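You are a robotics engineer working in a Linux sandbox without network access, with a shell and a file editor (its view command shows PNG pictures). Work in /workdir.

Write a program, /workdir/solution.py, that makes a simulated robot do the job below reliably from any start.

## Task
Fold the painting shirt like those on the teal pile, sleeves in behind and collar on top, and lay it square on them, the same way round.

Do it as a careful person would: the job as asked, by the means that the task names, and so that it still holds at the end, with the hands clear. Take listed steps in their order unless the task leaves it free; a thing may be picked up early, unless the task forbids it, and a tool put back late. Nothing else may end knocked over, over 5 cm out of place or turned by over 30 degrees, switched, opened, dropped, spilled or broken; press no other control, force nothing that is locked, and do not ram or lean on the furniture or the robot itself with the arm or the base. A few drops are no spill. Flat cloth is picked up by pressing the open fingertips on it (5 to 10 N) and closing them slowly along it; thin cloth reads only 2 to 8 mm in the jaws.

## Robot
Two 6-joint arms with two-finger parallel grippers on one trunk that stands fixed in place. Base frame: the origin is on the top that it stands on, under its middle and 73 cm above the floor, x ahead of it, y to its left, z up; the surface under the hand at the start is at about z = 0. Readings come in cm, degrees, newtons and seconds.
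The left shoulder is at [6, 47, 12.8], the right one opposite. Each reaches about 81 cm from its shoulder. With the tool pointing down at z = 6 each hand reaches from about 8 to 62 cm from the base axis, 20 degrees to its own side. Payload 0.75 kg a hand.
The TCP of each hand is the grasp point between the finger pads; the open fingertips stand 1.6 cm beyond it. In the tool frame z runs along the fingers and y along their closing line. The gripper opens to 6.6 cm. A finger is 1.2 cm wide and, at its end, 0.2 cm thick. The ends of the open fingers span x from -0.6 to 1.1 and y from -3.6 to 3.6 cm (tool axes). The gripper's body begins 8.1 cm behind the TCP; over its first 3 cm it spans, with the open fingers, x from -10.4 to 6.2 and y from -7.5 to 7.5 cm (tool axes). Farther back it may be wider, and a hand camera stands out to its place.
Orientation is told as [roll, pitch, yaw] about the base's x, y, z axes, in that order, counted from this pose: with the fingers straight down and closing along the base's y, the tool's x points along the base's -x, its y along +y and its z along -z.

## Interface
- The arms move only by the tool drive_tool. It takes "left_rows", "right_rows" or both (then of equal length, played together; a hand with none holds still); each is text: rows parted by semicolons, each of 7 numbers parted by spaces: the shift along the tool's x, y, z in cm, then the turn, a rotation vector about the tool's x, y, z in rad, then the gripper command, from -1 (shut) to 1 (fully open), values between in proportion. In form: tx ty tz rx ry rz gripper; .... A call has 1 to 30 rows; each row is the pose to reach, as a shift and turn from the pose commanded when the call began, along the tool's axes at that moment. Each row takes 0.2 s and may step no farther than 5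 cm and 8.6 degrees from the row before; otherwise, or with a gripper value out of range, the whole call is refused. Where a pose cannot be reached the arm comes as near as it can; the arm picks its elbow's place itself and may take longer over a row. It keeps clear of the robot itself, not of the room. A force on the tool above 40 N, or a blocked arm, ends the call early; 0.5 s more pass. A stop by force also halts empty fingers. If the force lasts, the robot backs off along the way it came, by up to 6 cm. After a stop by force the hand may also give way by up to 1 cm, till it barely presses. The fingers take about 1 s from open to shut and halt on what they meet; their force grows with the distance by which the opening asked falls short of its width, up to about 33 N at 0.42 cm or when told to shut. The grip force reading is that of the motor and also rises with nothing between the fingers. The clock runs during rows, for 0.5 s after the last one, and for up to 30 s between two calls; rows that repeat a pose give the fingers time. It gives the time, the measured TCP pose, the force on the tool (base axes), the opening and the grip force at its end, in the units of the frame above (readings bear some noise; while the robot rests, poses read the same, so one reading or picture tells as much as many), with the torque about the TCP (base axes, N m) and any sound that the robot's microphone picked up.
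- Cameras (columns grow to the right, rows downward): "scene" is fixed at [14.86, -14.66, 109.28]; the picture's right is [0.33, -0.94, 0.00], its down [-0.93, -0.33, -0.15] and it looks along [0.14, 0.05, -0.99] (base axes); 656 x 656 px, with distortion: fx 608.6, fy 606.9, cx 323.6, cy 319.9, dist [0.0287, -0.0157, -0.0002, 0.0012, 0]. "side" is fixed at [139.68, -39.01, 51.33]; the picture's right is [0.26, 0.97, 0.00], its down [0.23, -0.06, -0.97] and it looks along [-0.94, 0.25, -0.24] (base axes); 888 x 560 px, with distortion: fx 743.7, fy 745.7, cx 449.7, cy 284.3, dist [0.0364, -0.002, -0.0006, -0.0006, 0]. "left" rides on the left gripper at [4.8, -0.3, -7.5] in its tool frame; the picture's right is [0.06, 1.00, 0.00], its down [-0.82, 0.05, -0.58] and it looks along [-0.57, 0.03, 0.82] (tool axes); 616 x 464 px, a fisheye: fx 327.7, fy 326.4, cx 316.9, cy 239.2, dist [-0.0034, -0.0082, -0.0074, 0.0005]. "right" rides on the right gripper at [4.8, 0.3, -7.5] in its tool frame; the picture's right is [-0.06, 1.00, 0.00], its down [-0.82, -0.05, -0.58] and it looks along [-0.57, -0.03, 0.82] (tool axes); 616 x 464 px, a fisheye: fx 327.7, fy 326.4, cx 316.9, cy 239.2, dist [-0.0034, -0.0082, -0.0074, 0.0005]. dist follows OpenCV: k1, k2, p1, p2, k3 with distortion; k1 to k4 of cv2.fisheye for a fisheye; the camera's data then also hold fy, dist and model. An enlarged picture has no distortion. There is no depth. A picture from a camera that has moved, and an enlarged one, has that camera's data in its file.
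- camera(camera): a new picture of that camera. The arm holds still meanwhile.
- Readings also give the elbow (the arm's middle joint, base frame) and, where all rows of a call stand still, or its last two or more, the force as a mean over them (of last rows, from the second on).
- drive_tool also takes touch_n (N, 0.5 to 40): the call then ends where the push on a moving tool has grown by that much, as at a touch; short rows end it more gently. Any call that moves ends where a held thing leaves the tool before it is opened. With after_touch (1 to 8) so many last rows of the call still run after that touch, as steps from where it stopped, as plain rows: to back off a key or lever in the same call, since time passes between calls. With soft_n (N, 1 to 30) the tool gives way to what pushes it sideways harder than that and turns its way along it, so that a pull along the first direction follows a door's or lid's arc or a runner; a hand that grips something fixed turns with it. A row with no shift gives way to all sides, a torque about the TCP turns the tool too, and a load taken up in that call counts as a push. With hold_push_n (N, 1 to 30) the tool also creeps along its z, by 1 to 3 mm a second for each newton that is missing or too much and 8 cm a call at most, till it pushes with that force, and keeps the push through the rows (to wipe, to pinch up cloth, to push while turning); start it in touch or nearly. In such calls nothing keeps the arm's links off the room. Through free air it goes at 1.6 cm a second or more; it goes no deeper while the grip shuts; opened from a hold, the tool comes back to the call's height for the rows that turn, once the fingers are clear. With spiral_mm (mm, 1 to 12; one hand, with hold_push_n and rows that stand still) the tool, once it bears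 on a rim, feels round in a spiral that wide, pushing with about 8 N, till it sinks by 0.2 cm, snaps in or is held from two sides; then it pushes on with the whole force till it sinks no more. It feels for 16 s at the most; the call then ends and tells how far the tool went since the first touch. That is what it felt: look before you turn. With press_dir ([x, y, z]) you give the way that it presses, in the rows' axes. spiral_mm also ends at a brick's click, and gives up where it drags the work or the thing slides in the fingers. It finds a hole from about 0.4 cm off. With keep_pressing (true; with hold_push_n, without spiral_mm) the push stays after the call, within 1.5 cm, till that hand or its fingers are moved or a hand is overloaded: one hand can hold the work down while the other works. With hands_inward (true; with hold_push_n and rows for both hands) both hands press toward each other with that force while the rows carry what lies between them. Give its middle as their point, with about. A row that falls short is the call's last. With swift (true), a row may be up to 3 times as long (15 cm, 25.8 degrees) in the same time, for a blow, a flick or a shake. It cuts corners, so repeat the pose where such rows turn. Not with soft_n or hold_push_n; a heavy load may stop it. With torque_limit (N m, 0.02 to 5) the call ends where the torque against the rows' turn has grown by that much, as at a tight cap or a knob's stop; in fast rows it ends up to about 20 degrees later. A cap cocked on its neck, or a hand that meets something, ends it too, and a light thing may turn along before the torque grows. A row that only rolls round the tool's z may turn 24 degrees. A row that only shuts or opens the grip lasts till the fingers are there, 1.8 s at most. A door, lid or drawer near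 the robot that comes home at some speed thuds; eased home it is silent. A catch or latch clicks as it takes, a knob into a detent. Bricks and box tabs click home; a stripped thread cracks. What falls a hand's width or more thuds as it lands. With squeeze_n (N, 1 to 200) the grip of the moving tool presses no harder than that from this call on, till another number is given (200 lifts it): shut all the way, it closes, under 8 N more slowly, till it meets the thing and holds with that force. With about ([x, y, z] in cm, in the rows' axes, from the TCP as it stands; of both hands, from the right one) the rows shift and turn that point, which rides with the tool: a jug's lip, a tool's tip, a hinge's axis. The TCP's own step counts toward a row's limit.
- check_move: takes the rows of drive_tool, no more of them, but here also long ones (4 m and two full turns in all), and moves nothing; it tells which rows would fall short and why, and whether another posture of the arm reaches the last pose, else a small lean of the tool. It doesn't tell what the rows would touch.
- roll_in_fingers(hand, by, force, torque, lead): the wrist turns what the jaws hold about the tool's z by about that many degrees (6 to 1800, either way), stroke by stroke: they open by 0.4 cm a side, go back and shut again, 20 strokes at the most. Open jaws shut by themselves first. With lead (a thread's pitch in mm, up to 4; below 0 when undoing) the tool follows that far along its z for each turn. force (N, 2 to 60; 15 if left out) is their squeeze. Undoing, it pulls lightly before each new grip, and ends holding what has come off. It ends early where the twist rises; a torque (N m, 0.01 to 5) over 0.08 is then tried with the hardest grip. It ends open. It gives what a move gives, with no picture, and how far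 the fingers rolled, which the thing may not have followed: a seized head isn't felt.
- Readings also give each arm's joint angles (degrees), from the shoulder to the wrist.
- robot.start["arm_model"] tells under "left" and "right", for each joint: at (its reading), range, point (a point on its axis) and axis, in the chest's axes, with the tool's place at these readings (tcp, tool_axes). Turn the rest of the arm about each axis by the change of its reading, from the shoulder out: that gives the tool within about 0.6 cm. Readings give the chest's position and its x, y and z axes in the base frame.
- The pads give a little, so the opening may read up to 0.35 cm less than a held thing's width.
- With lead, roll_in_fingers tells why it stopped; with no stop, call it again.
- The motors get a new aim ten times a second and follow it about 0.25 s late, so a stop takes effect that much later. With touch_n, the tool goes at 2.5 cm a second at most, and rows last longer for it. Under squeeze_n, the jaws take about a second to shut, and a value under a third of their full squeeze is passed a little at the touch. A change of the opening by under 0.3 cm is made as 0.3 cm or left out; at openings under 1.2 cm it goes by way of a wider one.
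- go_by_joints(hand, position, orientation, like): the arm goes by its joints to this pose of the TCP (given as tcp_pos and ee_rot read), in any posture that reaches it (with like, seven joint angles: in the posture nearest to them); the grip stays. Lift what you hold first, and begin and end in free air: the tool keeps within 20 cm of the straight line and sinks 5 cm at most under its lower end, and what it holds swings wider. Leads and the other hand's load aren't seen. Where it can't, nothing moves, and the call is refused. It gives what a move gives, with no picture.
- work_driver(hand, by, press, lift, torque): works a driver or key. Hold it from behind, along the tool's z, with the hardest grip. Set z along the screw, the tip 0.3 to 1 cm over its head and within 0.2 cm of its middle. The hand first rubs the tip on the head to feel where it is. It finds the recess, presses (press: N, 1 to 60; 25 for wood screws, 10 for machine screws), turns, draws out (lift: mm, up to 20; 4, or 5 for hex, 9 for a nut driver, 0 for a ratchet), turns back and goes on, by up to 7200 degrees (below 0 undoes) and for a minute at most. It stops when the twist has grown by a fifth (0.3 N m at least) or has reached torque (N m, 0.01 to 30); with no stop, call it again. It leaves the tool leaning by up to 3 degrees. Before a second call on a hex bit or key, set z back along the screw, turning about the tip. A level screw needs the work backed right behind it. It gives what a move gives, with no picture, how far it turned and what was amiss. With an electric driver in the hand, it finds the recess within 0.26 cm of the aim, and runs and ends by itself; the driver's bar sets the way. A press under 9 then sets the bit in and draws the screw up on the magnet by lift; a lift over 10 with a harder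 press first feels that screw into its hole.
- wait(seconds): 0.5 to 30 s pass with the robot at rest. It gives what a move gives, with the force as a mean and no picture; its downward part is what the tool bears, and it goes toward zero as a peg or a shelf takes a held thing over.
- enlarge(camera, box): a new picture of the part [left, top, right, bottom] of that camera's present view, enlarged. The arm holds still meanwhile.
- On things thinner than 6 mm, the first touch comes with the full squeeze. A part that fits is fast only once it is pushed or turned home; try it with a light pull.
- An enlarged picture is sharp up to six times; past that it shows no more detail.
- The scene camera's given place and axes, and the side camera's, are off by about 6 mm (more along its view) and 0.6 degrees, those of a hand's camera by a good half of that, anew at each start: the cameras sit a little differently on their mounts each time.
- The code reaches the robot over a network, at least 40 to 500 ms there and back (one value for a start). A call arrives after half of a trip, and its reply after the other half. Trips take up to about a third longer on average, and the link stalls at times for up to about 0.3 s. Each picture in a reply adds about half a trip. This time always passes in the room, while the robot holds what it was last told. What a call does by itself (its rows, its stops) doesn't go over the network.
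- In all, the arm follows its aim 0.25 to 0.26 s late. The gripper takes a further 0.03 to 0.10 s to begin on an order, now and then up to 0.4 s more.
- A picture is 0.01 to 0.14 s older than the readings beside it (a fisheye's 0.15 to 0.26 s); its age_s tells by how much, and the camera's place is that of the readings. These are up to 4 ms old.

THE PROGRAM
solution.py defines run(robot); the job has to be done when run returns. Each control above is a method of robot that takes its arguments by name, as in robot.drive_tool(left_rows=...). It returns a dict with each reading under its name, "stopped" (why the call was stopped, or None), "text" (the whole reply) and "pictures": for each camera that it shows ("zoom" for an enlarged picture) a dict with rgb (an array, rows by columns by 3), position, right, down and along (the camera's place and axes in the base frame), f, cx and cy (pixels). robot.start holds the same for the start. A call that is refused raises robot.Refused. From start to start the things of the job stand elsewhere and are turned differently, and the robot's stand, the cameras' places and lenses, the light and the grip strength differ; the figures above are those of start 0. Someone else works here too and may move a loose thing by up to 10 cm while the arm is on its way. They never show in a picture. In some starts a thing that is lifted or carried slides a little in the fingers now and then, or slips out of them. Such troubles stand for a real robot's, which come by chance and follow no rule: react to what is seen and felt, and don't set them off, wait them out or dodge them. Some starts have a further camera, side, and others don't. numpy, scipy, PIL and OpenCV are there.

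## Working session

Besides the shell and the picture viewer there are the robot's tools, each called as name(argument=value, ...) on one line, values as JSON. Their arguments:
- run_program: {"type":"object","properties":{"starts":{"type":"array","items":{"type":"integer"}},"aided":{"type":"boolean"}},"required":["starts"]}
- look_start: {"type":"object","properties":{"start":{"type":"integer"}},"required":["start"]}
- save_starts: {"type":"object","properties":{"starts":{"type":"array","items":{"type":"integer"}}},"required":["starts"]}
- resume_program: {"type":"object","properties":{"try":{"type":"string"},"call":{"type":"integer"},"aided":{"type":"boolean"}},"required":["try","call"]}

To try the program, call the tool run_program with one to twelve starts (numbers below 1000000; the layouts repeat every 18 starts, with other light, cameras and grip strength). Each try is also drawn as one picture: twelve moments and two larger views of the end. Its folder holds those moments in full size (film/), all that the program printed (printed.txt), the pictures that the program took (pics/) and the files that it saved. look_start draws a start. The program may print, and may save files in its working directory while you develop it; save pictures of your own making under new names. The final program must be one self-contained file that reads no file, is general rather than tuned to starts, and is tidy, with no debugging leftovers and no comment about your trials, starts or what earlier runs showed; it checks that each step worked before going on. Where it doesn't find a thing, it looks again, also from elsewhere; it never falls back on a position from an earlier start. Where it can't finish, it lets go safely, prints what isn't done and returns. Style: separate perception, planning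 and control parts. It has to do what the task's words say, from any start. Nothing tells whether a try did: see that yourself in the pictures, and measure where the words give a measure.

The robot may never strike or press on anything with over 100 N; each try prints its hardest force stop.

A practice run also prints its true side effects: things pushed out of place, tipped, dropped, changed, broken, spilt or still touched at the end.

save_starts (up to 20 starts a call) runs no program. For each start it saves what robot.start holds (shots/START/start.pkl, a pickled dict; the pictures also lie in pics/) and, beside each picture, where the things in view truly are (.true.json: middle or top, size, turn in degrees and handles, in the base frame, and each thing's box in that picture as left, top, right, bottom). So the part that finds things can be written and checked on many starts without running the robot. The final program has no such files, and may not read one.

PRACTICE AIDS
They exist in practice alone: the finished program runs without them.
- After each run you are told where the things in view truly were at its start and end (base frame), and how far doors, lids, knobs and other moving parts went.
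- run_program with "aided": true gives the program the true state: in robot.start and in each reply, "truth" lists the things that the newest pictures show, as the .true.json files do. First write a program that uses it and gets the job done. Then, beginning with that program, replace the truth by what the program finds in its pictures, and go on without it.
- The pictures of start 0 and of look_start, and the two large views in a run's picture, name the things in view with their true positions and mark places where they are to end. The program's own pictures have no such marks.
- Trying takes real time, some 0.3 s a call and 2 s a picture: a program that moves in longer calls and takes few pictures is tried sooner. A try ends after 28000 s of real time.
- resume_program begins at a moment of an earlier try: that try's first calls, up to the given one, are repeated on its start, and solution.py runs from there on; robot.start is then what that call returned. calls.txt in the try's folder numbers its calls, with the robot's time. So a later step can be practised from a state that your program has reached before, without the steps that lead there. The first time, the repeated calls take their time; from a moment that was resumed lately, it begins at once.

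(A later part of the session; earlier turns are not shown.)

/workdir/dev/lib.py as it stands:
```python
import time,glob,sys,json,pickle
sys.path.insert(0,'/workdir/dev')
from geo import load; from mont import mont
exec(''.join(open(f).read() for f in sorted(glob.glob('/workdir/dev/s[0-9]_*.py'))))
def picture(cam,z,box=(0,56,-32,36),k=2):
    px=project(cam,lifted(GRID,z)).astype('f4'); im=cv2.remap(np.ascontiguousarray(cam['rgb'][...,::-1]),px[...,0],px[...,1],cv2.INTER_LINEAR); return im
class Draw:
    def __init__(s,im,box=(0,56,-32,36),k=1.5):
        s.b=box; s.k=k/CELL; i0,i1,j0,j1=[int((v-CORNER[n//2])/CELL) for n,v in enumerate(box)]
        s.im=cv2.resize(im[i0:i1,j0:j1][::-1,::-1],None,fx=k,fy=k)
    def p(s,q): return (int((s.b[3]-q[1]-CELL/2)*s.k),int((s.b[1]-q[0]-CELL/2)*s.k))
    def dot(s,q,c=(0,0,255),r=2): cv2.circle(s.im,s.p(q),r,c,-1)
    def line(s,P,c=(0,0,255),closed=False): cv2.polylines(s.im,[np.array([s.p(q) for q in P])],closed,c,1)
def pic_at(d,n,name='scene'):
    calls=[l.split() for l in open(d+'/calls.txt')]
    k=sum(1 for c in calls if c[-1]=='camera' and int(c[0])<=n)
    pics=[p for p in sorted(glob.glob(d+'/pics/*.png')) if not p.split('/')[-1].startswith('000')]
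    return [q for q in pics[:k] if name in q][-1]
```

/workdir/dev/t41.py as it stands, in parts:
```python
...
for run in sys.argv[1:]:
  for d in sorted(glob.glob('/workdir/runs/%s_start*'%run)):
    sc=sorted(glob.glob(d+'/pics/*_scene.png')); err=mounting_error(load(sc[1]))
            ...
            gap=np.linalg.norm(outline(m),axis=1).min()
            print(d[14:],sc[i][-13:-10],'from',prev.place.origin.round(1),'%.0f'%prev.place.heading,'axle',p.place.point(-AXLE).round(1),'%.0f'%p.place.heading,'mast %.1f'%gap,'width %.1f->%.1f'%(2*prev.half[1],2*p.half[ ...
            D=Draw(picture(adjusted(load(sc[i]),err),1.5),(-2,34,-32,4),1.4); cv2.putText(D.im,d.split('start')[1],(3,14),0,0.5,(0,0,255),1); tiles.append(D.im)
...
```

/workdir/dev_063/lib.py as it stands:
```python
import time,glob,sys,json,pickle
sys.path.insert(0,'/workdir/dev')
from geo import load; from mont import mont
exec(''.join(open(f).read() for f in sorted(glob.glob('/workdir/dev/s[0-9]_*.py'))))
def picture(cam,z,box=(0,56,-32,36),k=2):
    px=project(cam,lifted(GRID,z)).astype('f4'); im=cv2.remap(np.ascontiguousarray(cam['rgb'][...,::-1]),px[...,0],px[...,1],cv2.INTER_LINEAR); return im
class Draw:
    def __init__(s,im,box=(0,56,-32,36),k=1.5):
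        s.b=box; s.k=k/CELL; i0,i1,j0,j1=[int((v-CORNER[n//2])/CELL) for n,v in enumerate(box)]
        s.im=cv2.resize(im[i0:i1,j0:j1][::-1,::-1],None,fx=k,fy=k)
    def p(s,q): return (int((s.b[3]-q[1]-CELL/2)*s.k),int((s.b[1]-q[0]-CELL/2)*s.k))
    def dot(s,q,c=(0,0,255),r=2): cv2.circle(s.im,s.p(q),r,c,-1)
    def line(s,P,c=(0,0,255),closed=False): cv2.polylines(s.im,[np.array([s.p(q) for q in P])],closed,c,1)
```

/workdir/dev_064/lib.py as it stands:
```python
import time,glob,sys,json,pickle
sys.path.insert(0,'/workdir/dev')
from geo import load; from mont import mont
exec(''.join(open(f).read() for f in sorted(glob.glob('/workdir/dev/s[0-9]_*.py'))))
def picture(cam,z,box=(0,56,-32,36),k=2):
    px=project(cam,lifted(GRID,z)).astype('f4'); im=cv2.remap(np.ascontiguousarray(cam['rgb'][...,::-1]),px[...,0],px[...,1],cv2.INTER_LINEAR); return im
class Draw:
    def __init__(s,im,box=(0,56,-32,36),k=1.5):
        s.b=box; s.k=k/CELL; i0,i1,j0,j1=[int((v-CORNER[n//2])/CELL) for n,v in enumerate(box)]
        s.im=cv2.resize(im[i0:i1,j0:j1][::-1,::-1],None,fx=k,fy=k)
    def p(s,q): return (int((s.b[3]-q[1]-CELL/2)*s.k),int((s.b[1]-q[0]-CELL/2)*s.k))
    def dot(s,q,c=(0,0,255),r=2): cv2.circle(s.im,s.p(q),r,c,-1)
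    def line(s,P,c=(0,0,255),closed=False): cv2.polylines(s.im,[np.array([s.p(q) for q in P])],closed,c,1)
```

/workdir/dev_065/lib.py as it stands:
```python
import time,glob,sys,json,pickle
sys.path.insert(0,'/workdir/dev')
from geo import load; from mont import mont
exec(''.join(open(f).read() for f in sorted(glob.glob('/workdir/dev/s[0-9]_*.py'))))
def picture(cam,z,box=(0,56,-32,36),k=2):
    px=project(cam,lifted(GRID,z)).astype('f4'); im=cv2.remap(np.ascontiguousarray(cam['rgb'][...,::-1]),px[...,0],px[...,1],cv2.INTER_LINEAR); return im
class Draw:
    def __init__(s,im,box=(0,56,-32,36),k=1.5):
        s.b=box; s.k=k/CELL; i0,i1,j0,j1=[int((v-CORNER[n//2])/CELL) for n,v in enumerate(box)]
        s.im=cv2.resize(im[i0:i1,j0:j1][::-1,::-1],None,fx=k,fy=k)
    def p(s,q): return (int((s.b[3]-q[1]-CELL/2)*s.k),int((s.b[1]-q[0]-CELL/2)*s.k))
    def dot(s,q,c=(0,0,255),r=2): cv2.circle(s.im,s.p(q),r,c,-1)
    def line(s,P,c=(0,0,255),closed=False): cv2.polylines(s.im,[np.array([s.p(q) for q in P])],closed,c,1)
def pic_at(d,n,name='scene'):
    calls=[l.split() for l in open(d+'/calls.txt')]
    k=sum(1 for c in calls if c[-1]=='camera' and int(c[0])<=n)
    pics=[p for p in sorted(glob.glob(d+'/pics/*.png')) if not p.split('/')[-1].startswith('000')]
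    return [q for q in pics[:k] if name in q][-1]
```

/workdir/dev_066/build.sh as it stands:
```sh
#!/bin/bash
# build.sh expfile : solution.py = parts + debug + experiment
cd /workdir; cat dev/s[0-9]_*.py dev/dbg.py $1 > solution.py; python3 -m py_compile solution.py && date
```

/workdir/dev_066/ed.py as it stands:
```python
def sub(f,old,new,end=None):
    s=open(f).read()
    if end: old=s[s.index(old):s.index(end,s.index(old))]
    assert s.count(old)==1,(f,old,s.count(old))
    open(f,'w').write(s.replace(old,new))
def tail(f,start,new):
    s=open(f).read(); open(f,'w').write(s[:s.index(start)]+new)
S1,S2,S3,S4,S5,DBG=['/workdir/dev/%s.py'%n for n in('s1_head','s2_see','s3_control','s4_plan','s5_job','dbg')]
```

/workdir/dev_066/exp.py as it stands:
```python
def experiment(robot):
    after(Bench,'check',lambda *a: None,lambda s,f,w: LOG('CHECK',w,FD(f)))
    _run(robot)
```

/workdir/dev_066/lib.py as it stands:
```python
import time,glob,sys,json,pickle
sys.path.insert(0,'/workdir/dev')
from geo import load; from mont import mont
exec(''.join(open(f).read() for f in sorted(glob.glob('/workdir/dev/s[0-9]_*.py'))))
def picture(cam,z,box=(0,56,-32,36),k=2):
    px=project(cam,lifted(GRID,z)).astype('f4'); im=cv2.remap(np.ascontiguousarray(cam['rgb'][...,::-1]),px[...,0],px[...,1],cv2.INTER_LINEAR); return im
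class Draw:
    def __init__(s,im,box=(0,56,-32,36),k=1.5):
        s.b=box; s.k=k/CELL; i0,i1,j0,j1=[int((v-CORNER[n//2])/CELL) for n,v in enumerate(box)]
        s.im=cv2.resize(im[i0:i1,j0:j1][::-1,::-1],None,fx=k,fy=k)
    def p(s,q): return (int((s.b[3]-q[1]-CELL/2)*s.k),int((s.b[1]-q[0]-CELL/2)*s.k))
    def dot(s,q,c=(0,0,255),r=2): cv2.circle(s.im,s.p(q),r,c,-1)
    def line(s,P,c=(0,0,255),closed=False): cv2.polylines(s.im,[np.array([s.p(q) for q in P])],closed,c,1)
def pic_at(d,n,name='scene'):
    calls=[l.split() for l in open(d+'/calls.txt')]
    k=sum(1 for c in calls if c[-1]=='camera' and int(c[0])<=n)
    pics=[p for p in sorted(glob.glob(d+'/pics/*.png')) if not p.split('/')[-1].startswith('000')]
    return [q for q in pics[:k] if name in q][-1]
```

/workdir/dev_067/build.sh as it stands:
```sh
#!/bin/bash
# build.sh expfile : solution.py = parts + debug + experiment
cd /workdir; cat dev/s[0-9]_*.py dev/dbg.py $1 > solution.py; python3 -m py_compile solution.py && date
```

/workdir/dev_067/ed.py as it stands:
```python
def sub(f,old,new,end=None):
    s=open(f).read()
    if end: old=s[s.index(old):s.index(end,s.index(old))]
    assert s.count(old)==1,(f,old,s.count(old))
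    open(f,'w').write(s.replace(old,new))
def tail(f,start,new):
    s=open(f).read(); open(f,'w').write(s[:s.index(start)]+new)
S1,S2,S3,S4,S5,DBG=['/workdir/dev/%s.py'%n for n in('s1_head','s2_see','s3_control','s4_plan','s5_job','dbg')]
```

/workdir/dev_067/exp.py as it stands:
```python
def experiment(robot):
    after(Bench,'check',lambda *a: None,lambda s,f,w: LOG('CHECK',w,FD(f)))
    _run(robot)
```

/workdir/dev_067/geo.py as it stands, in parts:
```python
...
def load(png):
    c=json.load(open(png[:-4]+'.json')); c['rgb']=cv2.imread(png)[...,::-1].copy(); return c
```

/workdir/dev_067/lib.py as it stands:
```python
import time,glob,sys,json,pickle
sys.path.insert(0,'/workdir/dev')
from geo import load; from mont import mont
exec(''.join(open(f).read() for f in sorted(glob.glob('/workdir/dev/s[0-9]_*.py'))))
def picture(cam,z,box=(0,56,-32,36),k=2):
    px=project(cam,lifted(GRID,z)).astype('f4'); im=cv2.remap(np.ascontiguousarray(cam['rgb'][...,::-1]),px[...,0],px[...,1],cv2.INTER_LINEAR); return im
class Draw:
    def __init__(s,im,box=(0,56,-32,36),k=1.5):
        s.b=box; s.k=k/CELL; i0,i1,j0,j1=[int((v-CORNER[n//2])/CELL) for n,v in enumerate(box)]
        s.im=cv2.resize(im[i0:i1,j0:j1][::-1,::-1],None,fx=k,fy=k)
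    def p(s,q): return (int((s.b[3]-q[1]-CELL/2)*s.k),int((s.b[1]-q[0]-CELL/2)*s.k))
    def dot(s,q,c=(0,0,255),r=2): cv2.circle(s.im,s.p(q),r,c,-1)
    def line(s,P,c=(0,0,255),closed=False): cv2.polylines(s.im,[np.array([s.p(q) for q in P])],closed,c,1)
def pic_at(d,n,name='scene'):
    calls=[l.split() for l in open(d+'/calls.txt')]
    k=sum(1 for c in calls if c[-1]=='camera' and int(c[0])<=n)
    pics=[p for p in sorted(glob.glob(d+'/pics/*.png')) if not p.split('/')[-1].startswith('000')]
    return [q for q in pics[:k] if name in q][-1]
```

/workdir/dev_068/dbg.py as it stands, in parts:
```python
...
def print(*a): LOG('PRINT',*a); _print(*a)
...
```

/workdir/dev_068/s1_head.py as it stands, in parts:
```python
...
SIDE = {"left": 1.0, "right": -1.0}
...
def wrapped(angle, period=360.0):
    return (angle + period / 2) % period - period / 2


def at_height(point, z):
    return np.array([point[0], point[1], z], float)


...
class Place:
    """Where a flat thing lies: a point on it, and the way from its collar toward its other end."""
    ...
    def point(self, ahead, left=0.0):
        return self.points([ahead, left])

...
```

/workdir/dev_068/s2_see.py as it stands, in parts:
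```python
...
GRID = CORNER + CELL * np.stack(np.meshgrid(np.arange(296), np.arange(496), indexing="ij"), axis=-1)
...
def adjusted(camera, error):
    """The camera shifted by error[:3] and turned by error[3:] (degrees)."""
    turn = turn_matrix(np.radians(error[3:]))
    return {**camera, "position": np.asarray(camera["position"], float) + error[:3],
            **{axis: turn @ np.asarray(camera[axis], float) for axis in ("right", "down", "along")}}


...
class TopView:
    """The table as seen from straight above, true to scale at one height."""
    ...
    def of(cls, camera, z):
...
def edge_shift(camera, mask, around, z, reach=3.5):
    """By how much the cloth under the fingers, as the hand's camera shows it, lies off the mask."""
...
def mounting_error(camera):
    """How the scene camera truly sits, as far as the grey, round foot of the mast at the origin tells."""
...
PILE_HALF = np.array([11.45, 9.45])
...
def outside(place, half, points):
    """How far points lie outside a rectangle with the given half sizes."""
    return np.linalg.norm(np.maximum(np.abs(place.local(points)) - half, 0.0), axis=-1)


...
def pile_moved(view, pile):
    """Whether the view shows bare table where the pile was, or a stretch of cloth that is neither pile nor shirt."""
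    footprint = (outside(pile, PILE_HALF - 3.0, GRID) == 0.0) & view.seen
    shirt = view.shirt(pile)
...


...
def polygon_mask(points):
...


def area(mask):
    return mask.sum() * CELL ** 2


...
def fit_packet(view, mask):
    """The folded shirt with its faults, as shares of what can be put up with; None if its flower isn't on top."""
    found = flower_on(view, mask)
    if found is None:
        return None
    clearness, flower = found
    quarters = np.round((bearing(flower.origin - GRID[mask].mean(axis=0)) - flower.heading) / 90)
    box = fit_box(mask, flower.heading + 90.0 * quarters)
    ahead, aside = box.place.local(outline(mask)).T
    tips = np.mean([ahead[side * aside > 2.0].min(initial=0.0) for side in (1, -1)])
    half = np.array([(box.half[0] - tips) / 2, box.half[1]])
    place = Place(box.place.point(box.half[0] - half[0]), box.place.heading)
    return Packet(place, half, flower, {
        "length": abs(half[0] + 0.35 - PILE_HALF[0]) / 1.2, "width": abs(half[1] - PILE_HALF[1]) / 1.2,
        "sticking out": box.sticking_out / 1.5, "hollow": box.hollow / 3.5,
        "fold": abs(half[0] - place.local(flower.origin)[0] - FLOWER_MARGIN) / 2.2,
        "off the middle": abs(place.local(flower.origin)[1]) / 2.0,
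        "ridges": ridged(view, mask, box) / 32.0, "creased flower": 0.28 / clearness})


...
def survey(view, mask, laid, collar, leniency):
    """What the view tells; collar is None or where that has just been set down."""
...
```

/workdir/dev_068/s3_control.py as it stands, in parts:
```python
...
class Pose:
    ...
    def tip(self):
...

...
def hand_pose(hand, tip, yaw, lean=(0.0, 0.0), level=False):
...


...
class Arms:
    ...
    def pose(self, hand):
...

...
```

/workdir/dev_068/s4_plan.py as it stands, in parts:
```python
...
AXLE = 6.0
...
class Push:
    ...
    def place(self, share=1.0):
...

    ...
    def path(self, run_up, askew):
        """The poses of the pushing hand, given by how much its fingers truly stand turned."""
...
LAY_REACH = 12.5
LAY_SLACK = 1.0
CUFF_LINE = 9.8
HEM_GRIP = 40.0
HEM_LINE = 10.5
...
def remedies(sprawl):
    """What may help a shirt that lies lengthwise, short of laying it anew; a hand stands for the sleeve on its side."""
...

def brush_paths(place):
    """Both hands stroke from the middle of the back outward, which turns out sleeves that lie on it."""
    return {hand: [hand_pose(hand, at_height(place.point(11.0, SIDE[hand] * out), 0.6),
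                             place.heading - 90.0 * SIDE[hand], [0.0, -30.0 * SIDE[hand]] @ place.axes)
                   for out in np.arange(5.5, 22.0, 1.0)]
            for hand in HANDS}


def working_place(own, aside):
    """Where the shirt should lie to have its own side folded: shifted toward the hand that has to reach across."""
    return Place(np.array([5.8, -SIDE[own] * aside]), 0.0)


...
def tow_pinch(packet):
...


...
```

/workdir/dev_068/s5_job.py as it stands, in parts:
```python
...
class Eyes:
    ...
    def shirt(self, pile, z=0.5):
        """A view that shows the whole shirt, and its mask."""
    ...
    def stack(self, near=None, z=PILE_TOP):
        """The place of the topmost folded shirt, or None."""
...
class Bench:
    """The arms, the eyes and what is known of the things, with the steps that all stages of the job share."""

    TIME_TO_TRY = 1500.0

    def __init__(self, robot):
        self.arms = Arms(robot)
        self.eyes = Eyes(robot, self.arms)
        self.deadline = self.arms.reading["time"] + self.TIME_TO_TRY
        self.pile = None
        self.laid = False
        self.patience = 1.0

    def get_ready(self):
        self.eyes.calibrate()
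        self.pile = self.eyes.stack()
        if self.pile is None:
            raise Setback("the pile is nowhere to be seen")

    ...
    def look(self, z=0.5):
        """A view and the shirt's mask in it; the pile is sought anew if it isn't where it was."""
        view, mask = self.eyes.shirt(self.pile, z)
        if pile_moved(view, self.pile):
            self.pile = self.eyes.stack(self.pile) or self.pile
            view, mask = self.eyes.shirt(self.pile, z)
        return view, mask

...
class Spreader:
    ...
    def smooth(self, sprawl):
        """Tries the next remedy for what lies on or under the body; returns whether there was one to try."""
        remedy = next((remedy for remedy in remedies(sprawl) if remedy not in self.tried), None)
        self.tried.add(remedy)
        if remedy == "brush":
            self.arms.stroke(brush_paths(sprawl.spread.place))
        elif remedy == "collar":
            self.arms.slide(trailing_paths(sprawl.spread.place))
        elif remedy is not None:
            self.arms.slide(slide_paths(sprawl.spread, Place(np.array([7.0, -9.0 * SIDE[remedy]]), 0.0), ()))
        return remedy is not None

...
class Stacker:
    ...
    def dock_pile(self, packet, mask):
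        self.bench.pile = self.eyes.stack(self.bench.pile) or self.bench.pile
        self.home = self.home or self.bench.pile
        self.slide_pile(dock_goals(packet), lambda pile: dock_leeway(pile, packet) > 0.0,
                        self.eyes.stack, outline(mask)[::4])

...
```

View /workdir/dev/m1.png

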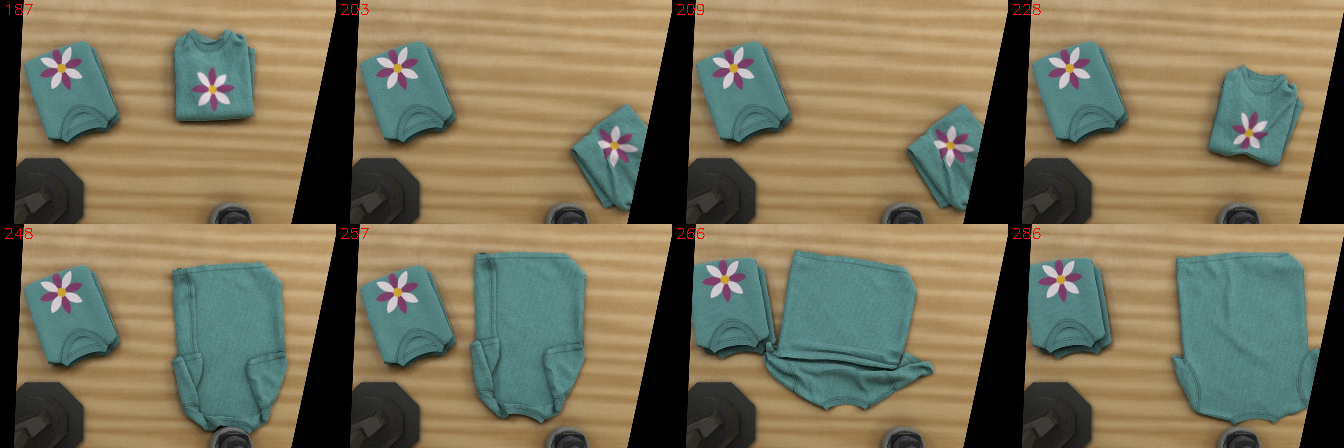

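```bash
cd /workdir; grep -l "PILE MOVED" runs/0[3-6]*/log.txt | wc -l; python3 - <<'E'
import glob,re,json,numpy as np
n=0
for f in sorted(glob.glob('/workdir/runs/0[4-6]*/log.txt')):
    L=open(f).read().splitlines()
    st=[(i,l) for i,l in enumerate(L) if l.startswith('stack [') and "true ['" in l]
    dock=next((i for i,l in enumerate(L) if l.startswith('== dock_pile')),None)
    if not st or dock is None or st[0][0]>dock: continue
    a=st[0][1]; b=next((l for i,l in st if i>dock),None)
    if b is None: continue
    T=lambda l: np.array(json.loads(re.findall(r"'(\[.*?\])'",l)[-1])); n+=1
    d=T(b)-T(a)
    if np.hypot(*d[:2])>0.3 or abs(d[2])>1: print(f[14:],d.round(1),sum('PILE MOVED' in l for l in L),sum(l.startswith('-- stroke') for l in L))
print(n,'runs')
E
grep -c "^-- stroke" runs/06[2-6]*/log.txt | grep -v ":0"; grep -n "pile_moved\|def shirt" -A14 dev/s2_see.py | sed -n 1,40p
```

```text
1
063_start58/log.txt [ 1.4  1.2 -7. ] 0 1
102 runs
runs/062_start41/log.txt:4
runs/063_start55/log.txt:2
runs/063_start58/log.txt:1
runs/063_start59/log.txt:1
runs/064_start65/log.txt:1
runs/064_start78/log.txt:2
runs/065_start82/log.txt:1
runs/065_start86/log.txt:1
runs/066_start95/log.txt:1
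134:    def shirt(self, pile=None):
135-        """The largest stretch of cloth that isn't the pile, or None."""
136-        cloth = self.cloth if pile is None else self.cloth & (outside(pile, PILE_HALF, GRID) > 2.2)
137-        pieces, _ = ndimage.label(grown(grown(cloth, -0.25), 0.25))
138-        areas = np.bincount(pieces.ravel(), minlength=2)[1:] * CELL ** 2
139-        return pieces == 1 + np.argmax(areas) if areas.max() > 60.0 else None
140-
141-    def cut_off(self, mask):
142-        """The points at which the mask runs out of sight."""
143-        return GRID[mask & grown(~self.seen & (np.linalg.norm(GRID, axis=-1) > 9.0), 0.5)]
144-
145-
146-def matched(camera, view, z):
147-    """The hand camera turned so that it shows the cloth's edge where the view has it."""
148-    edge = GRID[view.cloth & ~grown(view.cloth, -0.25) & grown(view.seen, -1.0)]
--
266:def pile_moved(view, pile):
267-    """Whether the view shows bare table where the pile was, or a stretch of cloth that is neither pile nor shirt."""
268-    footprint = (outside(pile, PILE_HALF - 3.0, GRID) == 0.0) & view.seen
269-    shirt = view.shirt(pile)
270-    stray = view.cloth & (outside(pile, PILE_HALF, GRID) > 3.5) & (True if shirt is None else ~grown(shirt, 1.0))
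271-    return area(footprint & ~view.cloth) > 15.0 or area(grown(stray, -0.5)) > 20.0
272-
273-
274-def resampled(line, distances):
275-    walked = np.concatenate([[0.0], np.cumsum(np.linalg.norm(np.diff(line, axis=0), axis=1))])
276-    return np.column_stack([np.interp(distances, walked, line[:, k]) for k in (0, 1)])
277-
278-
279-@dataclass
280-class Neckline:
```

```bash
cd /workdir && sed -n 146,213p dev/s2_see.py; cat > dev/t45.py <<'E'
import sys; sys.path.insert(0,'/workdir/dev')
from lib import *
R=[]
for run in sys.argv[1:]:
  for d in sorted(glob.glob('/workdir/runs/%s_start*'%run)):
    allp=sorted(glob.glob(d+'/pics/*.png'))[4:]; sc=[p for p in allp if 'scene' in p]; err=mounting_error(load(sc[0]))
    near=polygon_mask(np.array([(0,-36),(0,20),(52,20),(52,-36)])); prev=None
    for i in range(4,len(sc)):
        v=TopView.of(adjusted(load(sc[i]),err),1.5); m=v.cloth&near
        lab,n=ndimage.label(m)
        if n==0: continue
        m=lab==1+np.argmax(np.bincount(lab.ravel())[1:])
        p=fit_packet(v,m) if 280<area(m)<560 else None
        if p is not None and prev is not None and abs(wrapped(prev.place.heading-180))<25 and abs(wrapped(p.place.heading-30))<35:
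            w=allp[allp.index(sc[i])-1]
            sh=edge_shift(load(w),pm,tow_pinch(prev).pose.tip[:2],1.5)
            ax=p.place.point(-AXLE); front=p.place.point(p.half[0]-2.6)
            print(d[14:],w[-13:-4],'shift',sh.round(1),'axle',ax.round(1),'%.0f'%p.place.heading,'front',front.round(1),'flower %.2f'%p.faults['creased flower'],'calib',np.round(err,1))
            R.append([*sh,*ax,p.place.heading,*front,p.faults['creased flower']])
        prev=p; pm=m
R=np.array(R); np.set_printoptions(suppress=True,linewidth=200); print(R.mean(0).round(2),R.std(0).round(2)); print(np.corrcoef(R.T).round(1))
E
python3 dev/t45.py 064 065 066 067 068
```

```text
def matched(camera, view, z):
    """The hand camera turned so that it shows the cloth's edge where the view has it."""
    edge = GRID[view.cloth & ~grown(view.cloth, -0.25) & grown(view.seen, -1.0)]
    points = lifted(edge, z)
    points = points[in_picture(camera, project(camera, points), 12.0)]
    if len(points) < 60:
        return camera
    green, blue, _ = colours(camera)
    distance = signed_distance(ndimage.binary_fill_holes((green > 0.32) & (blue > 0.4)))

    def misfit(error):
        off = at_pixels(distance, project(adjusted(camera, error), points)) / 3.0 + 0.3
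        return np.concatenate([np.arcsinh(off) / np.sqrt(1.0 + np.abs(off) / 4.0) * np.sqrt(60.0 / len(points)),
                               error[:3] / 0.4, error[3:] / 2.5])

    guesses = [np.array([0.0, 0.0, 0.0, x, y, 0.0]) for x, y in ((0, 0), (3, 3), (3, -3), (-3, 3), (-3, -3))]
    fits = [optimize.least_squares(misfit, guess, max_nfev=30,
                                   jac=lambda error: optimize.approx_fprime(error, misfit, 0.05))
            for guess in guesses]
    return adjusted(camera, min(fits, key=lambda fit: fit.cost).x)


def edge_shift(camera, mask, around, z, reach=3.5):
    """By how much the cloth under the fingers, as the hand's camera shows it, lies off the mask."""
    steps = CELL * np.arange(-28, 29)
    near = np.stack(np.meshgrid(steps, steps, indexing="ij"), axis=-1)
    pixels = project(camera, lifted(around + near, z))
    green, blue, bright = (at_pixels(channel, pixels) for channel in colours(camera))
    table = (np.abs(green) < 0.16) & (blue < 0.25) & (bright > -0.8)
    shown = (((green > 0.32) & (blue > 0.4)).astype(float) - table) * in_picture(camera, pixels)
    shown *= np.exp(-np.sum(near ** 2, axis=-1) / 40.0) * CELL ** 2
    steps = CELL * np.arange(-28 - int(reach / CELL), 29 + int(reach / CELL))
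    wide = np.stack(np.meshgrid(steps, steps, indexing="ij"), axis=-1)
    known = np.tanh(-CELL * sample(signed_distance(mask), around + wide) / 0.3)
    score = cv2.matchTemplate(known.astype(np.float32), shown.astype(np.float32), cv2.TM_CCORR)
    shifts = -wide[28:-28, 28:-28]
    best = np.argmax(score - 0.3 * np.sum(shifts ** 2, axis=-1))
    return shifts.reshape(-1, 2)[best]


def mounting_error(camera):
    """How the scene camera truly sits, as far as the grey, round foot of the mast at the origin tells."""
    steps = np.arange(-4.0, 4.01, 0.1)
    middles = np.stack(np.meshgrid(steps, steps), axis=-1).reshape(-1, 1, 2)
    rim, grey = direction(np.arange(-100.0, 101.0, 5.0)).T, np.clip(colours(camera)[1], 0.0, 0.4)
    inner, outer = (project(camera, lifted(middles + (MAST_FOOT + off) * rim, 0.5)) for off in (-0.3, 0.3))
    contrast = np.mean((at_pixels(grey, inner) - at_pixels(grey, outer)) * in_picture(camera, outer), axis=1)
    if contrast.max() < 0.12:
        return np.zeros(6)
    pixel = project(camera, at_height(middles[np.argmax(contrast), 0], 0.5))

    def misfit(error):
        return np.append(project(adjusted(camera, error), [0.0, 0.0, 0.5]) - pixel,
                         error / [0.5, 0.5, 0.8, 0.5, 0.5, 0.5])

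    return optimize.least_squares(misfit, np.zeros(6)).x


# ---------------------------------------------------------------------------
# Perception: the pile and the shirt
# ---------------------------------------------------------------------------

PILE_HALF = np.array([11.45, 9.45])
PILE_TOP = 4.2
STACK_TOP = 6.2
PILE_FLOWER = 6.1
FLOWER_MARGIN = 6.2

064_start62 174_right shift [-1.2  0.8] axle [  9.8 -15.1] 28 front [22.2 -8.5] flower 0.63 calib [ 0.1 -0.  -0.  -0.1 -0.2  0. ]
064_start63 166_right shift [-0.   0.2] axle [ 10.5 -14.3] 30 front [23.1 -7.2] flower 0.65 calib [-0.3  0.  -0.   0.   0.6 -0. ]
064_start64 171_right shift [ 0.2 -0. ] axle [ 10.3 -15.4] 33 front [22.4 -7.4] flower 0.62 calib [-0.  -0.1  0.  -0.3  0.  -0. ]
064_start65 531_right shift [-0.8  0.2] axle [ 11.3 -14. ] 30 front [22.1 -7.9] flower 0.70 calib [ 0.3  0.2 -0.1  0.3 -0.4  0.1]
064_start66 176_right shift [0.2 0.5] axle [  9.9 -13.2] 23 front [23.  -7.7] flower 0.70 calib [ 0.3  0.   0.   0.  -0.6  0.1]
064_start67 171_right shift [-0.2 -0. ] axle [ 10.3 -15.3] 30 front [22.6 -8.1] flower 0.84 calib [ 0.1 -0.3 -0.  -0.7 -0.2  0. ]
064_start70 196_right shift [-0.  -0.2] axle [ 10.6 -17.4] 32 front [22.6 -9.8] flower 0.68 calib [-0.  -0.5 -0.2 -0.9  0.  -0. ]
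064_start73 168_right shift [-0.5 -0.2] axle [ 10.5 -15.1] 32 front [22.4 -7.5] flower 0.68 calib [-0.   0.1  0.   0.2  0.1  0. ]
064_start74 199_right shift [-0.2  0.2] axle [  9.3 -15.6] 25 front [22.7 -9.5] flower 0.65 calib [ 0.3 -0.1 -0.  -0.2 -0.5 -0.1]
064_start76 180_right shift [-0.2 -0. ] axle [ 10.1 -15.5] 32 front [22.2 -8. ] flower 0.67 calib [-0.1 -0.2 -0.  -0.4  0.2 -0. ]
064_start77 170_right shift [-0.5 -0.2] axle [ 10.6 -17.4] 32 front [22.9 -9.6] flower 0.62 calib [ 0.1  0.3  0.   0.5 -0.2 -0. ]
065_start79 204_right shift [-1.   0.5] axle [ 10.2 -14.3] 28 front [22.7 -7.7] flower 0.78 calib [ 0.1 -0.2 -0.  -0.4 -0.2  0. ]
065_start80 165_right shift [-0.8  0.5] axle [  9.8 -16.4] 28 front [22.8 -9.4] flower 0.68 calib [-0.2 -0.2 -0.  -0.3  0.4 -0. ]
065_start81 155_right shift [-0.8  0.2] axle [  9.4 -14.5] 30 front [21.9 -7.4] flower 0.99 calib [-0.2 -0.   0.  -0.1  0.3 -0. ]
065_start82 467_right shift [ 0.5 -0.2] axle [  7.7 -14.1] 18 front [21.8 -9.5] flower 0.65 calib [-0.   0.2  0.   0.4  0.1  0.1]
065_start83 240_right shift [-0.8 -0.2] axle [ 10.5 -16.4] 31 front [22.7 -9.1] flower 0.79 calib [ 0.2 -0.  -0.  -0.  -0.4 -0. ]
065_start84 172_right shift [-0.5  0.2] axle [ 11.1 -17. ] 34 front [23.1 -8.8] flower 0.63 calib [-0.2  0.   0.  -0.   0.3 -0. ]
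065_start86 202_right shift [-1.   0.2] axle [  9.2 -13.4] 25 front [21.8 -7.5] flower 0.68 calib [-0.1 -0.1  0.  -0.2  0.2 -0. ]
065_start87 145_right shift [-0.8  0.2] axle [ 10.  -14.7] 33 front [21.7 -7.2] flower 0.64 calib [ 0.3  0.1 -0.1  0.1 -0.5 -0. ]
065_start88 164_right shift [-0.5  0.5] axle [ 10.7 -16.4] 34 front [22.6 -8.2] flower 0.67 calib [-0.1 -0.  -0.  -0.1  0.2  0. ]
065_start89 242_right shift [-0.5 -0. ] axle [ 10.6 -14. ] 30 front [23.2 -6.8] flower 0.80 calib [-0.   0.5 -0.4  0.8  0.  -0.1]
065_start90 165_right shift [-0.   0.2] axle [  9.6 -14.3] 28 front [22.4 -7.5] flower 0.67 calib [-0.  -0.1 -0.  -0.3  0.1 -0. ]
066_start100 209_right shift [ 0.2 -0. ] axle [ 12.3 -18.2] 43 front [23.1 -8.3] flower 0.67 calib [ 0.   0.   0.   0.1 -0.  -0. ]
066_start101 198_right shift [-0.5 -0. ] axle [ 10.9 -18. ] 36 front [22.6 -9.5] flower 0.71 calib [ 0.2 -0.1 -0.  -0.1 -0.3 -0. ]
066_start102 166_right shift [-0.   0.2] axle [  9.8 -15. ] 24 front [23.4 -9. ] flower 0.64 calib [-0.1 -0.2 -0.  -0.4  0.2  0. ]
066_start91 164_right shift [ 0.2 -0. ] axle [  9.5 -12.9] 22 front [22.2 -7.8] flower 0.82 calib [-0.1 -0.1 -0.  -0.1  0.2  0. ]
066_start92 189_right shift [-0.5 -0. ] axle [  9.5 -14.6] 25 front [22.4 -8.7] flower 0.74 calib [ 0.1 -0.  -0.  -0.1 -0.2 -0. ]
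066_start93 173_right shift [-1.  -0.2] axle [  9.1 -15.5] 29 front [21.5 -8.6] flower 0.75 calib [ 0.1  0.1 -0.   0.2 -0.2  0. ]
066_start94 172_right shift [-0.5 -0. ] axle [  9.1 -14.7] 30 front [21.3 -7.6] flower 0.59 calib [-0.2 -0.  -0.  -0.   0.3 -0. ]
066_start95 423_right shift [-0.5 -0. ] axle [ 10.  -15.2] 29 front [22.8 -8.1] flower 0.62 calib [-0.1  0.1 -0.   0.1  0.1 -0. ]
066_start96 186_right shift [-0.2 -0. ] axle [ 10.1 -14.9] 29 front [22.8 -7.9] flower 0.66 calib [ 0.1 -0.1 -0.  -0.3 -0.2 -0. ]
066_start97 182_right shift [-0.8  0.5] axle [ 11.2 -15.5] 36 front [22.9 -7. ] flower 0.85 calib [ 0.  -0.2  0.  -0.4 -0.   0. ]
066_start98 166_right shift [-0.5 -0.2] axle [ 10.3 -17.1] 27 front [ 23.1 -10.7] flower 0.61 calib [-0.1 -0.2 -0.1 -0.4  0.2  0. ]
066_start99 164_right shift [-0.8 -0. ] axle [ 10.4 -16.7] 36 front [22.2 -8.2] flower 0.62 calib [ 0.  -0.1 -0.1 -0.3 -0.1  0. ]
067_start103 171_right shift [0.2 0.2] axle [ 11.2 -16.9] 37 front [22.6 -8.5] flower 0.68 calib [ 0.1  0.2  0.   0.3 -0.2  0. ]
067_start104 207_right shift [-0.8 -0. ] axle [ 10.5 -15.7] 35 front [21.9 -7.7] flower 0.70 calib [-0.   0.  -0.   0.   0.1  0. ]
067_start105 166_right shift [-1.   0.2] axle [ 10.4 -15.2] 32 front [22.6 -7.6] flower 0.63 calib [ 0.3  0.1 -0.1  0.2 -0.6  0.1]
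067_start106 171_right shift [-0. -0.] axle [ 10.7 -16.4] 30 front [22.9 -9.3] flower 0.99 calib [ 0.3 -0.1  0.1 -0.3 -0.7 -0.1]
067_start107 198_right shift [-1.2 -0.2] axle [  9.4 -17.3] 33 front [21.6 -9.3] flower 0.71 calib [ 0.4 -0.  -0.1 -0.1 -0.7  0. ]
067_start108 145_right shift [-0.2  0.2] axle [ 10.1 -13.7] 28 front [22.6 -7. ] flower 0.64 calib [ 0.3  0.1 -0.1  0.3 -0.5  0. ]
067_start109 188_right shift [-0.5  0.2] axle [  9.5 -14.9] 31 front [22.2 -7.4] flower 0.61 calib [-0.1 -0.  -0.  -0.1  0.2  0. ]
067_start110 193_right shift [-0.5 -0. ] axle [  8.3 -15.5] 24 front [21.8 -9.4] flower 0.64 calib [-0.1  0.2  0.   0.3  0.1  0. ]
067_start111 190_right shift [-0.2 -0. ] axle [ 11.2 -15.1] 36 front [21.9 -7.2] flower 0.60 calib [ 0.2  0.   0.   0.  -0.2  0. ]
067_start112 215_right shift [-0.8 -0.2] axle [  9.9 -15.6] 31 front [22.4 -8.2] flower 0.61 calib [ 0.2 -0.  -0.1 -0.  -0.4 -0.1]
067_start113 168_right shift [-0.  -0.8] axle [ 11.1 -17. ] 34 front [22.6 -9.2] flower 0.70 calib [-0.1  0.2 -0.   0.4  0.1 -0. ]
067_start114 176_right shift [-1. -0.] axle [ 10.2 -15.9] 33 front [22.3 -8.1] flower 0.61 calib [ 0.4 -0.  -0.1 -0.  -0.8  0. ]
068_start115 300_right shift [-1.2 -0. ] axle [ 10.5 -14.9] 31 front [22.8 -7.5] flower 0.74 calib [ 0.1  0.  -0.   0.  -0.1  0. ]
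068_start116 173_right shift [-0.5  1. ] axle [ 10.3 -15.1] 29 front [22.8 -8.1] flower 0.66 calib [ 0.1  0.2  0.   0.4 -0.2  0. ]
068_start117 165_right shift [-0.5 -0. ] axle [ 10.  -15.2] 28 front [22.6 -8.5] flower 0.78 calib [ 0.2  0.1  0.   0.1 -0.4 -0. ]
068_start118 181_right shift [ 0.2 -0. ] axle [ 10.5 -16.5] 34 front [22.4 -8.4] flower 0.60 calib [ 0.2 -0.1 -0.1 -0.2 -0.3 -0. ]
068_start119 398_right shift [-0.8 -0. ] axle [ 11.3 -15.3] 34 front [21.7 -8.4] flower 0.67 calib [ 0.6  0.1 -0.2  0.1 -1.   0.2]
068_start120 174_right shift [-0.5  0.2] axle [  8.9 -15. ] 23 front [22.5 -9.2] flower 0.68 calib [-0.1 -0.  -0.  -0.   0.2  0. ]
068_start121 165_right shift [-0.2 -0.2] axle [ 10.6 -17.2] 36 front [22.3 -8.6] flower 0.63 calib [-0.1  0.  -0.   0.1  0.2 -0. ]
068_start122 227_right shift [-1. -0.] axle [  9.4 -11.6] 23 front [22.1 -6.1] flower 1.52 calib [-0.1  0.2 -0.2  0.5  0.2 -0.1]
068_start122 589_right shift [-1. -0.] axle [  8.9 -10.1] 20 front [21.9 -5.3] flower 1.16 calib [-0.1  0.2 -0.2  0.5  0.2 -0.1]
068_start122 783_right shift [-1. -0.] axle [  9.3 -11.8] 28 front [21.4 -5.3] flower 1.01 calib [-0.1  0.2 -0.2  0.5  0.2 -0.1]
068_start123 165_right shift [-0.5 -0. ] axle [ 10.6 -16.2] 34 front [22.6 -8.1] flower 0.61 calib [ 0.   0.1 -0.   0.2 -0.  -0. ]
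068_start124 188_right shift [-0.2 -0.2] axle [ 10.4 -16. ] 27 front [23.3 -9.5] flower 0.67 calib [ 0.2  0.1  0.   0.2 -0.4 -0. ]
068_start125 216_right shift [-0.8 -0. ] axle [ 10.2 -14.9] 28 front [22.8 -8.2] flower 0.65 calib [-0.  -0.1  0.  -0.2  0.   0. ]
068_start126 172_right shift [-0.   0.8] axle [ 10.3 -15.6] 33 front [22.5 -7.8] flower 0.67 calib [ 0.2 -0.  -0.1 -0.  -0.4 -0. ]
[ -0.47   0.08  10.14 -15.27  30.06  22.44  -8.16   0.71] [0.43 0.29 0.78 1.49 4.53 0.48 1.02 0.15]
[[ 1.  -0.1  0.1 -0.2  0.   0.3 -0.2 -0.2]
 [-0.1  1.  -0.   0.2 -0.1  0.1  0.3 -0. ]
 [ 0.1 -0.   1.  -0.5  0.8  0.5 -0.1 -0.2]
 [-0.2  0.2 -0.5  1.  -0.7 -0.3  0.7  0.5]
 [ 0.  -0.1  0.8 -0.7  1.   0.1 -0.  -0.3]
 [ 0.3  0.1  0.5 -0.3  0.1  1.  -0.3 -0.2]
 [-0.2  0.3 -0.1  0.7 -0.  -0.3  1.   0.5]
 [-0.2 -0.  -0.2  0.5 -0.3 -0.2  0.5  1. ]]
```

```bash
cd /workdir && cat > dev/t46.py <<'E'
import sys; sys.path.insert(0,'/workdir/dev')
from lib import *
for f in sorted(glob.glob('/workdir/runs/0[5-6]*/log.txt')):
    L=open(f).read().splitlines()
    for i,l in enumerate(L):
        if not l.startswith('-- stroke'): continue
        sp=[x for x in L[:i] if x.startswith('SPREAD')]; st=[x for x in L[:i] if x.startswith('stack [')]
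        if not sp or not st: continue
        a=json.loads(sp[-1].split()[1]); b=json.loads(st[-1].split()[1]); P=Place(np.array(a[:2]),a[2]); Q=Place(np.array(b[:2]),b[2])
        print(f[14:],a,b,'least %.1f'%min(outside(Q,PILE_HALF,P.point(11.0,o)) for o in np.arange(5.5,22,1)))
P=Place(np.array([6.8,12.2]),-5.8);Q=Place(np.array([32.1,39.5]),20.8); print('119',[round(float(outside(Q,PILE_HALF,P.point(11.0,o))),1) for o in np.arange(5.5,22,1)])
E
python3 dev/t46.py; grep -n " camera$" runs/068_start119/calls.txt | sed -n 30,48p; ls runs/068_start119/pics/*.png | sed -n 34,52p | xargs -n1 basename | tr '\n' ' '
```

```text
055_start10/log.txt [6.1, -0.2, 5.0] [31.4, 44.6, 2.5] least 13.5
055_start11/log.txt [5.7, -2.4, 3.7] [32.3, 38.5, 20.1] least 11.2
055_start3/log.txt [5.6, -2.3, 1.4] [38.9, 34.7, -5.8] least 12.6
055_start7/log.txt [4.7, -5.7, 4.6] [32.9, 34.1, -6.4] least 11.4
055_start7/log.txt [6.0, -2.6, 0.1] [32.9, 34.1, -6.4] least 7.9
055_start8/log.txt [5.2, 2.8, -6.5] [38.3, 41.0, 4.5] least 11.9
057_start24/log.txt [5.8, 9.6, -1.9] [42.5, 50.0, 6.2] least 17.0
058_start20/log.txt [6.8, -8.2, -0.3] [30.9, 42.9, -11.4] least 22.2
058_start22/log.txt [6.7, -8.9, 0.8] [30.3, 38.9, -1.1] least 17.0
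058_start22/log.txt [7.2, -9.3, 1.6] [30.3, 38.9, -1.1] least 17.2
062_start41/log.txt [7.0, -10.2, 3.3] [28.3, 33.3, -9.2] least 13.5
062_start41/log.txt [6.7, -8.7, 0.6] [28.3, 33.3, -9.2] least 12.4
062_start41/log.txt [6.5, -9.4, 1.6] [28.3, 33.3, -9.2] least 13.0
062_start41/log.txt [7.0, -9.6, 2.7] [28.3, 33.3, -9.2] least 13.0
063_start55/log.txt [7.3, -8.7, 0.3] [32.6, 46.8, -8.4] least 26.2
063_start55/log.txt [6.5, 8.7, -0.6] [32.6, 46.8, -8.4] least 9.3
063_start58/log.txt [5.8, 8.0, -2.7] [30.3, 37.3, -0.8] least 0.9
063_start59/log.txt [6.8, -8.2, -0.3] [28.4, 33.4, -9.3] least 12.1
064_start65/log.txt [6.0, -9.5, 2.4] [32.6, 39.5, 20.2] least 16.9
064_start78/log.txt [6.3, 11.8, -14.3] [41.5, 52.0, 10.0] least 14.4
064_start78/log.txt [5.9, 9.7, -10.3] [41.5, 52.0, 10.0] least 16.4
065_start82/log.txt [5.6, 9.4, -2.1] [31.5, 44.8, 3.2] least 5.3
065_start86/log.txt [7.3, 6.2, 2.7] [35.1, 39.0, 14.8] least 8.5
066_start95/log.txt [6.6, -8.8, 3.8] [28.4, 34.8, -9.0] least 13.6
119 [11.9, 11.1, 10.2, 9.4, 8.6, 7.8, 7.1, 6.5, 6.0, 5.6, 5.1, 4.7, 4.2, 3.8, 3.3, 2.9, 2.4]
158:158 271.1 s camera
161:161 275.9 s camera
173:173 302.4 s camera
176:176 305.9 s camera
179:179 309.6 s camera
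182:182 313.5 s camera
186:186 319.8 s camera
197:197 345.8 s camera
201:201 351.8 s camera
202:202 352.1 s camera
216:216 383.3 s camera
225:225 399.8 s camera
234:234 418.0 s camera
238:238 424.7 s camera
239:239 425.0 s camera
253:253 460.7 s camera
256:256 464.4 s camera
258:258 466.8 s camera
259:259 467.1 s camera
187_scene.png 190_right.png 203_scene.png 206_right.png 209_scene.png 212_right.png 216_right.png 228_scene.png 232_left.png 233_right.png 248_scene.png 257_scene.png 266_scene.png 270_left.png 271_right.png 286_scene.png 289_right.png 291_scene.png 292_scene.png 
```

```bash
cd /workdir && python3 - <<'E'
import sys; sys.path.insert(0,'/workdir/dev')
from ed import *
sub(S4,'def brush_paths(place):','''def brush_paths(place, pile):
    """Both hands stroke from the middle of the back outward, short of the pile, to turn out sleeves that lie on it."""
    outs, paths = np.arange(5.5, 22.0, 1.0), {}
    for hand, side in SIDE.items():
        last = min((out for out in outs if outside(pile, PILE_HALF, place.point(11.0, side * out)) < PILE_BERTH),
                   default=outs[-1])
        paths[hand] = [hand_pose(hand, at_height(place.point(11.0, side * min(out, last)), 0.6),
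                                 place.heading - 90.0 * side, [0.0, -30.0 * side] @ place.axes) for out in outs]
    return paths


''',end='def working_place')
sub(S4,'''LAY_SLACK = 1.0
''','''LAY_SLACK = 1.0
PILE_BERTH = 6.0
''')
sub(S5,'brush_paths(sprawl.spread.place)','brush_paths(sprawl.spread.place, self.bench.pile)')
sub(S5,'TIME_TO_TRY = 1500.0','TIME_TO_TRY = 2200.0')
sub(S5,'''        self.pile = None
        self.laid = False
''','''        self.pile = None
        self.pile_home = None
        self.laid = False
''')
sub(S5,'''        self.pile = self.eyes.stack()
''','''        self.pile = self.pile_home = self.eyes.stack()
''')
sub(S5,'''        """A view and the shirt's mask in it; the pile is sought anew if it isn't where it was."""
''','''        """A view and the shirt's mask in it; the pile is sought anew if it isn't where it was.

        If the shirt isn't beside it, someone else has moved the pile, and it now belongs where it stands.
        """
''')
sub(S5,'''            view, mask = self.eyes.shirt(self.pile, z)
        return view, mask
''','''            view, mask = self.eyes.shirt(self.pile, z)
            if outside(self.pile, PILE_HALF, GRID[mask]).min() > PILE_BERTH:
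                self.pile_home = self.pile
        return view, mask
''')
sub(S5,'self.home = self.home or self.bench.pile','self.home = self.home or self.bench.pile_home')
E
grep -n "brush_paths" dev/*.py | grep -v "^dev/s"; cat > dev/t47.py <<'E'
import sys; sys.path.insert(0,'/workdir/dev')
from lib import *
d='/workdir/runs/068_start119/pics/'; err=mounting_error(load(d+'003_scene.png')); pile=Place(np.array([32.1,39.5]),20.8)
for n in (248,257):
  for laid in (True,False):
    v=TopView.of(adjusted(load(d+'%03d_scene.png'%n),err),0.5)
    s=survey(v,v.shirt(pile),laid,None,1.0); print(n,laid,s.spread and s.spread.place,s.lengthwise,s.spread and remedies(s))
for h,p in brush_paths(s.spread.place,pile).items(): print(h,[q.tip[:2].round(1).tolist() for q in p][::2],'%.1f'%min(outside(pile,PILE_HALF,q.tip[:2]) for q in p))
v=TopView.of(adjusted(load(d+'266_scene.png'),err),0.5); new=Place(np.array([34.8,42.9]),8.4); print(pile_moved(v,pile),outside(new,PILE_HALF,GRID[v.shirt(new)]).min())
E
python3 dev/t47.py; sed -n '/def look/,/def packet/p' dev/s5_job.py
```

```text
248 True Place(origin=array([ 3.44297015, -1.71161344]), heading=np.float64(2.3661794172202804)) True ['right', 'brush']
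248 False Place(origin=array([3.91402437, 0.58273754]), heading=np.float64(-2.8417677979400393)) True ['right', 'brush']
257 True Place(origin=array([ 6.76856955, 12.20444853]), heading=np.float64(-5.814438830511108)) True ['right', 'brush']
257 False Place(origin=array([ 6.76986097, 12.17163812]), heading=np.float64(-5.752284532276576)) True ['right', 'brush']
left [[18.3, 16.5], [18.5, 18.5], [18.7, 20.5], [18.9, 22.5], [19.1, 24.5], [19.2, 25.5], [19.2, 25.5], [19.2, 25.5], [19.2, 25.5]] 5.6
right [[17.2, 5.6], [17.0, 3.6], [16.8, 1.6], [16.6, -0.4], [16.4, -2.4], [16.2, -4.4], [16.0, -6.3], [15.8, -8.3], [15.6, -10.3]] 22.3
False 2.200359012832866
    def look(self, z=0.5):
        """A view and the shirt's mask in it; the pile is sought anew if it isn't where it was.

        If the shirt isn't beside it, someone else has moved the pile, and it now belongs where it stands.
        """
        view, mask = self.eyes.shirt(self.pile, z)
        if pile_moved(view, self.pile):
            self.pile = self.eyes.stack(self.pile) or self.pile
            view, mask = self.eyes.shirt(self.pile, z)
            if outside(self.pile, PILE_HALF, GRID[mask]).min() > PILE_BERTH:
                self.pile_home = self.pile
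        return view, mask

    def packet(self):
```

```bash
cd /workdir && dev/build.sh dev/exp.py && N=150 python3 dev/smoke.py 2>&1 | tail -3; python3 dev/t8.py 2>&1 | grep -i -c "error"; cat dev/s[0-9]_*.py > solution.py; python3 -m py_compile solution.py; awk 'length>120' solution.py | wc -l; diff solution_068.py solution.py
```

```text
PRINT EXC KeyboardInterrupt()
END #182 real 4
EXC KeyboardInterrupt()
0
0
1338a1339
> PILE_BERTH = 6.0
1516,1521c1517,1525
< def brush_paths(place):
<     """Both hands stroke from the middle of the back outward, which turns out sleeves that lie on it."""
<     return {hand: [hand_pose(hand, at_height(place.point(11.0, SIDE[hand] * out), 0.6),
<                              place.heading - 90.0 * SIDE[hand], [0.0, -30.0 * SIDE[hand]] @ place.axes)
<                    for out in np.arange(5.5, 22.0, 1.0)]
<             for hand in HANDS}
---
> def brush_paths(place, pile):
>     """Both hands stroke from the middle of the back outward, short of the pile, to turn out sleeves that lie on it."""
>     outs, paths = np.arange(5.5, 22.0, 1.0), {}
>     for hand, side in SIDE.items():
>         last = min((out for out in outs if outside(pile, PILE_HALF, place.point(11.0, side * out)) < PILE_BERTH),
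>                    default=outs[-1])
>         paths[hand] = [hand_pose(hand, at_height(place.point(11.0, side * min(out, last)), 0.6),
>                                  place.heading - 90.0 * side, [0.0, -30.0 * side] @ place.axes) for out in outs]
>     return paths
1818c1822
<     TIME_TO_TRY = 1500.0
---
>     TIME_TO_TRY = 2200.0
1824a1829
>         self.pile_home = None
1830c1835
<         self.pile = self.eyes.stack()
---
>         self.pile = self.pile_home = self.eyes.stack()
1843c1848,1851
<         """A view and the shirt's mask in it; the pile is sought anew if it isn't where it was."""
---
>         """A view and the shirt's mask in it; the pile is sought anew if it isn't where it was.
> 
>         If the shirt isn't beside it, someone else has moved the pile, and it now belongs where it stands.
>         """
1847a1856,1857
>             if outside(self.pile, PILE_HALF, GRID[mask]).min() > PILE_BERTH:
>                 self.pile_home = self.pile
1978c1988
<             self.arms.stroke(brush_paths(sprawl.spread.place))
---
>             self.arms.stroke(brush_paths(sprawl.spread.place, self.bench.pile))
2136c2146
<         self.home = self.home or self.bench.pile
---
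>         self.home = self.home or self.bench.pile_home
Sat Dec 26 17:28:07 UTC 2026
```

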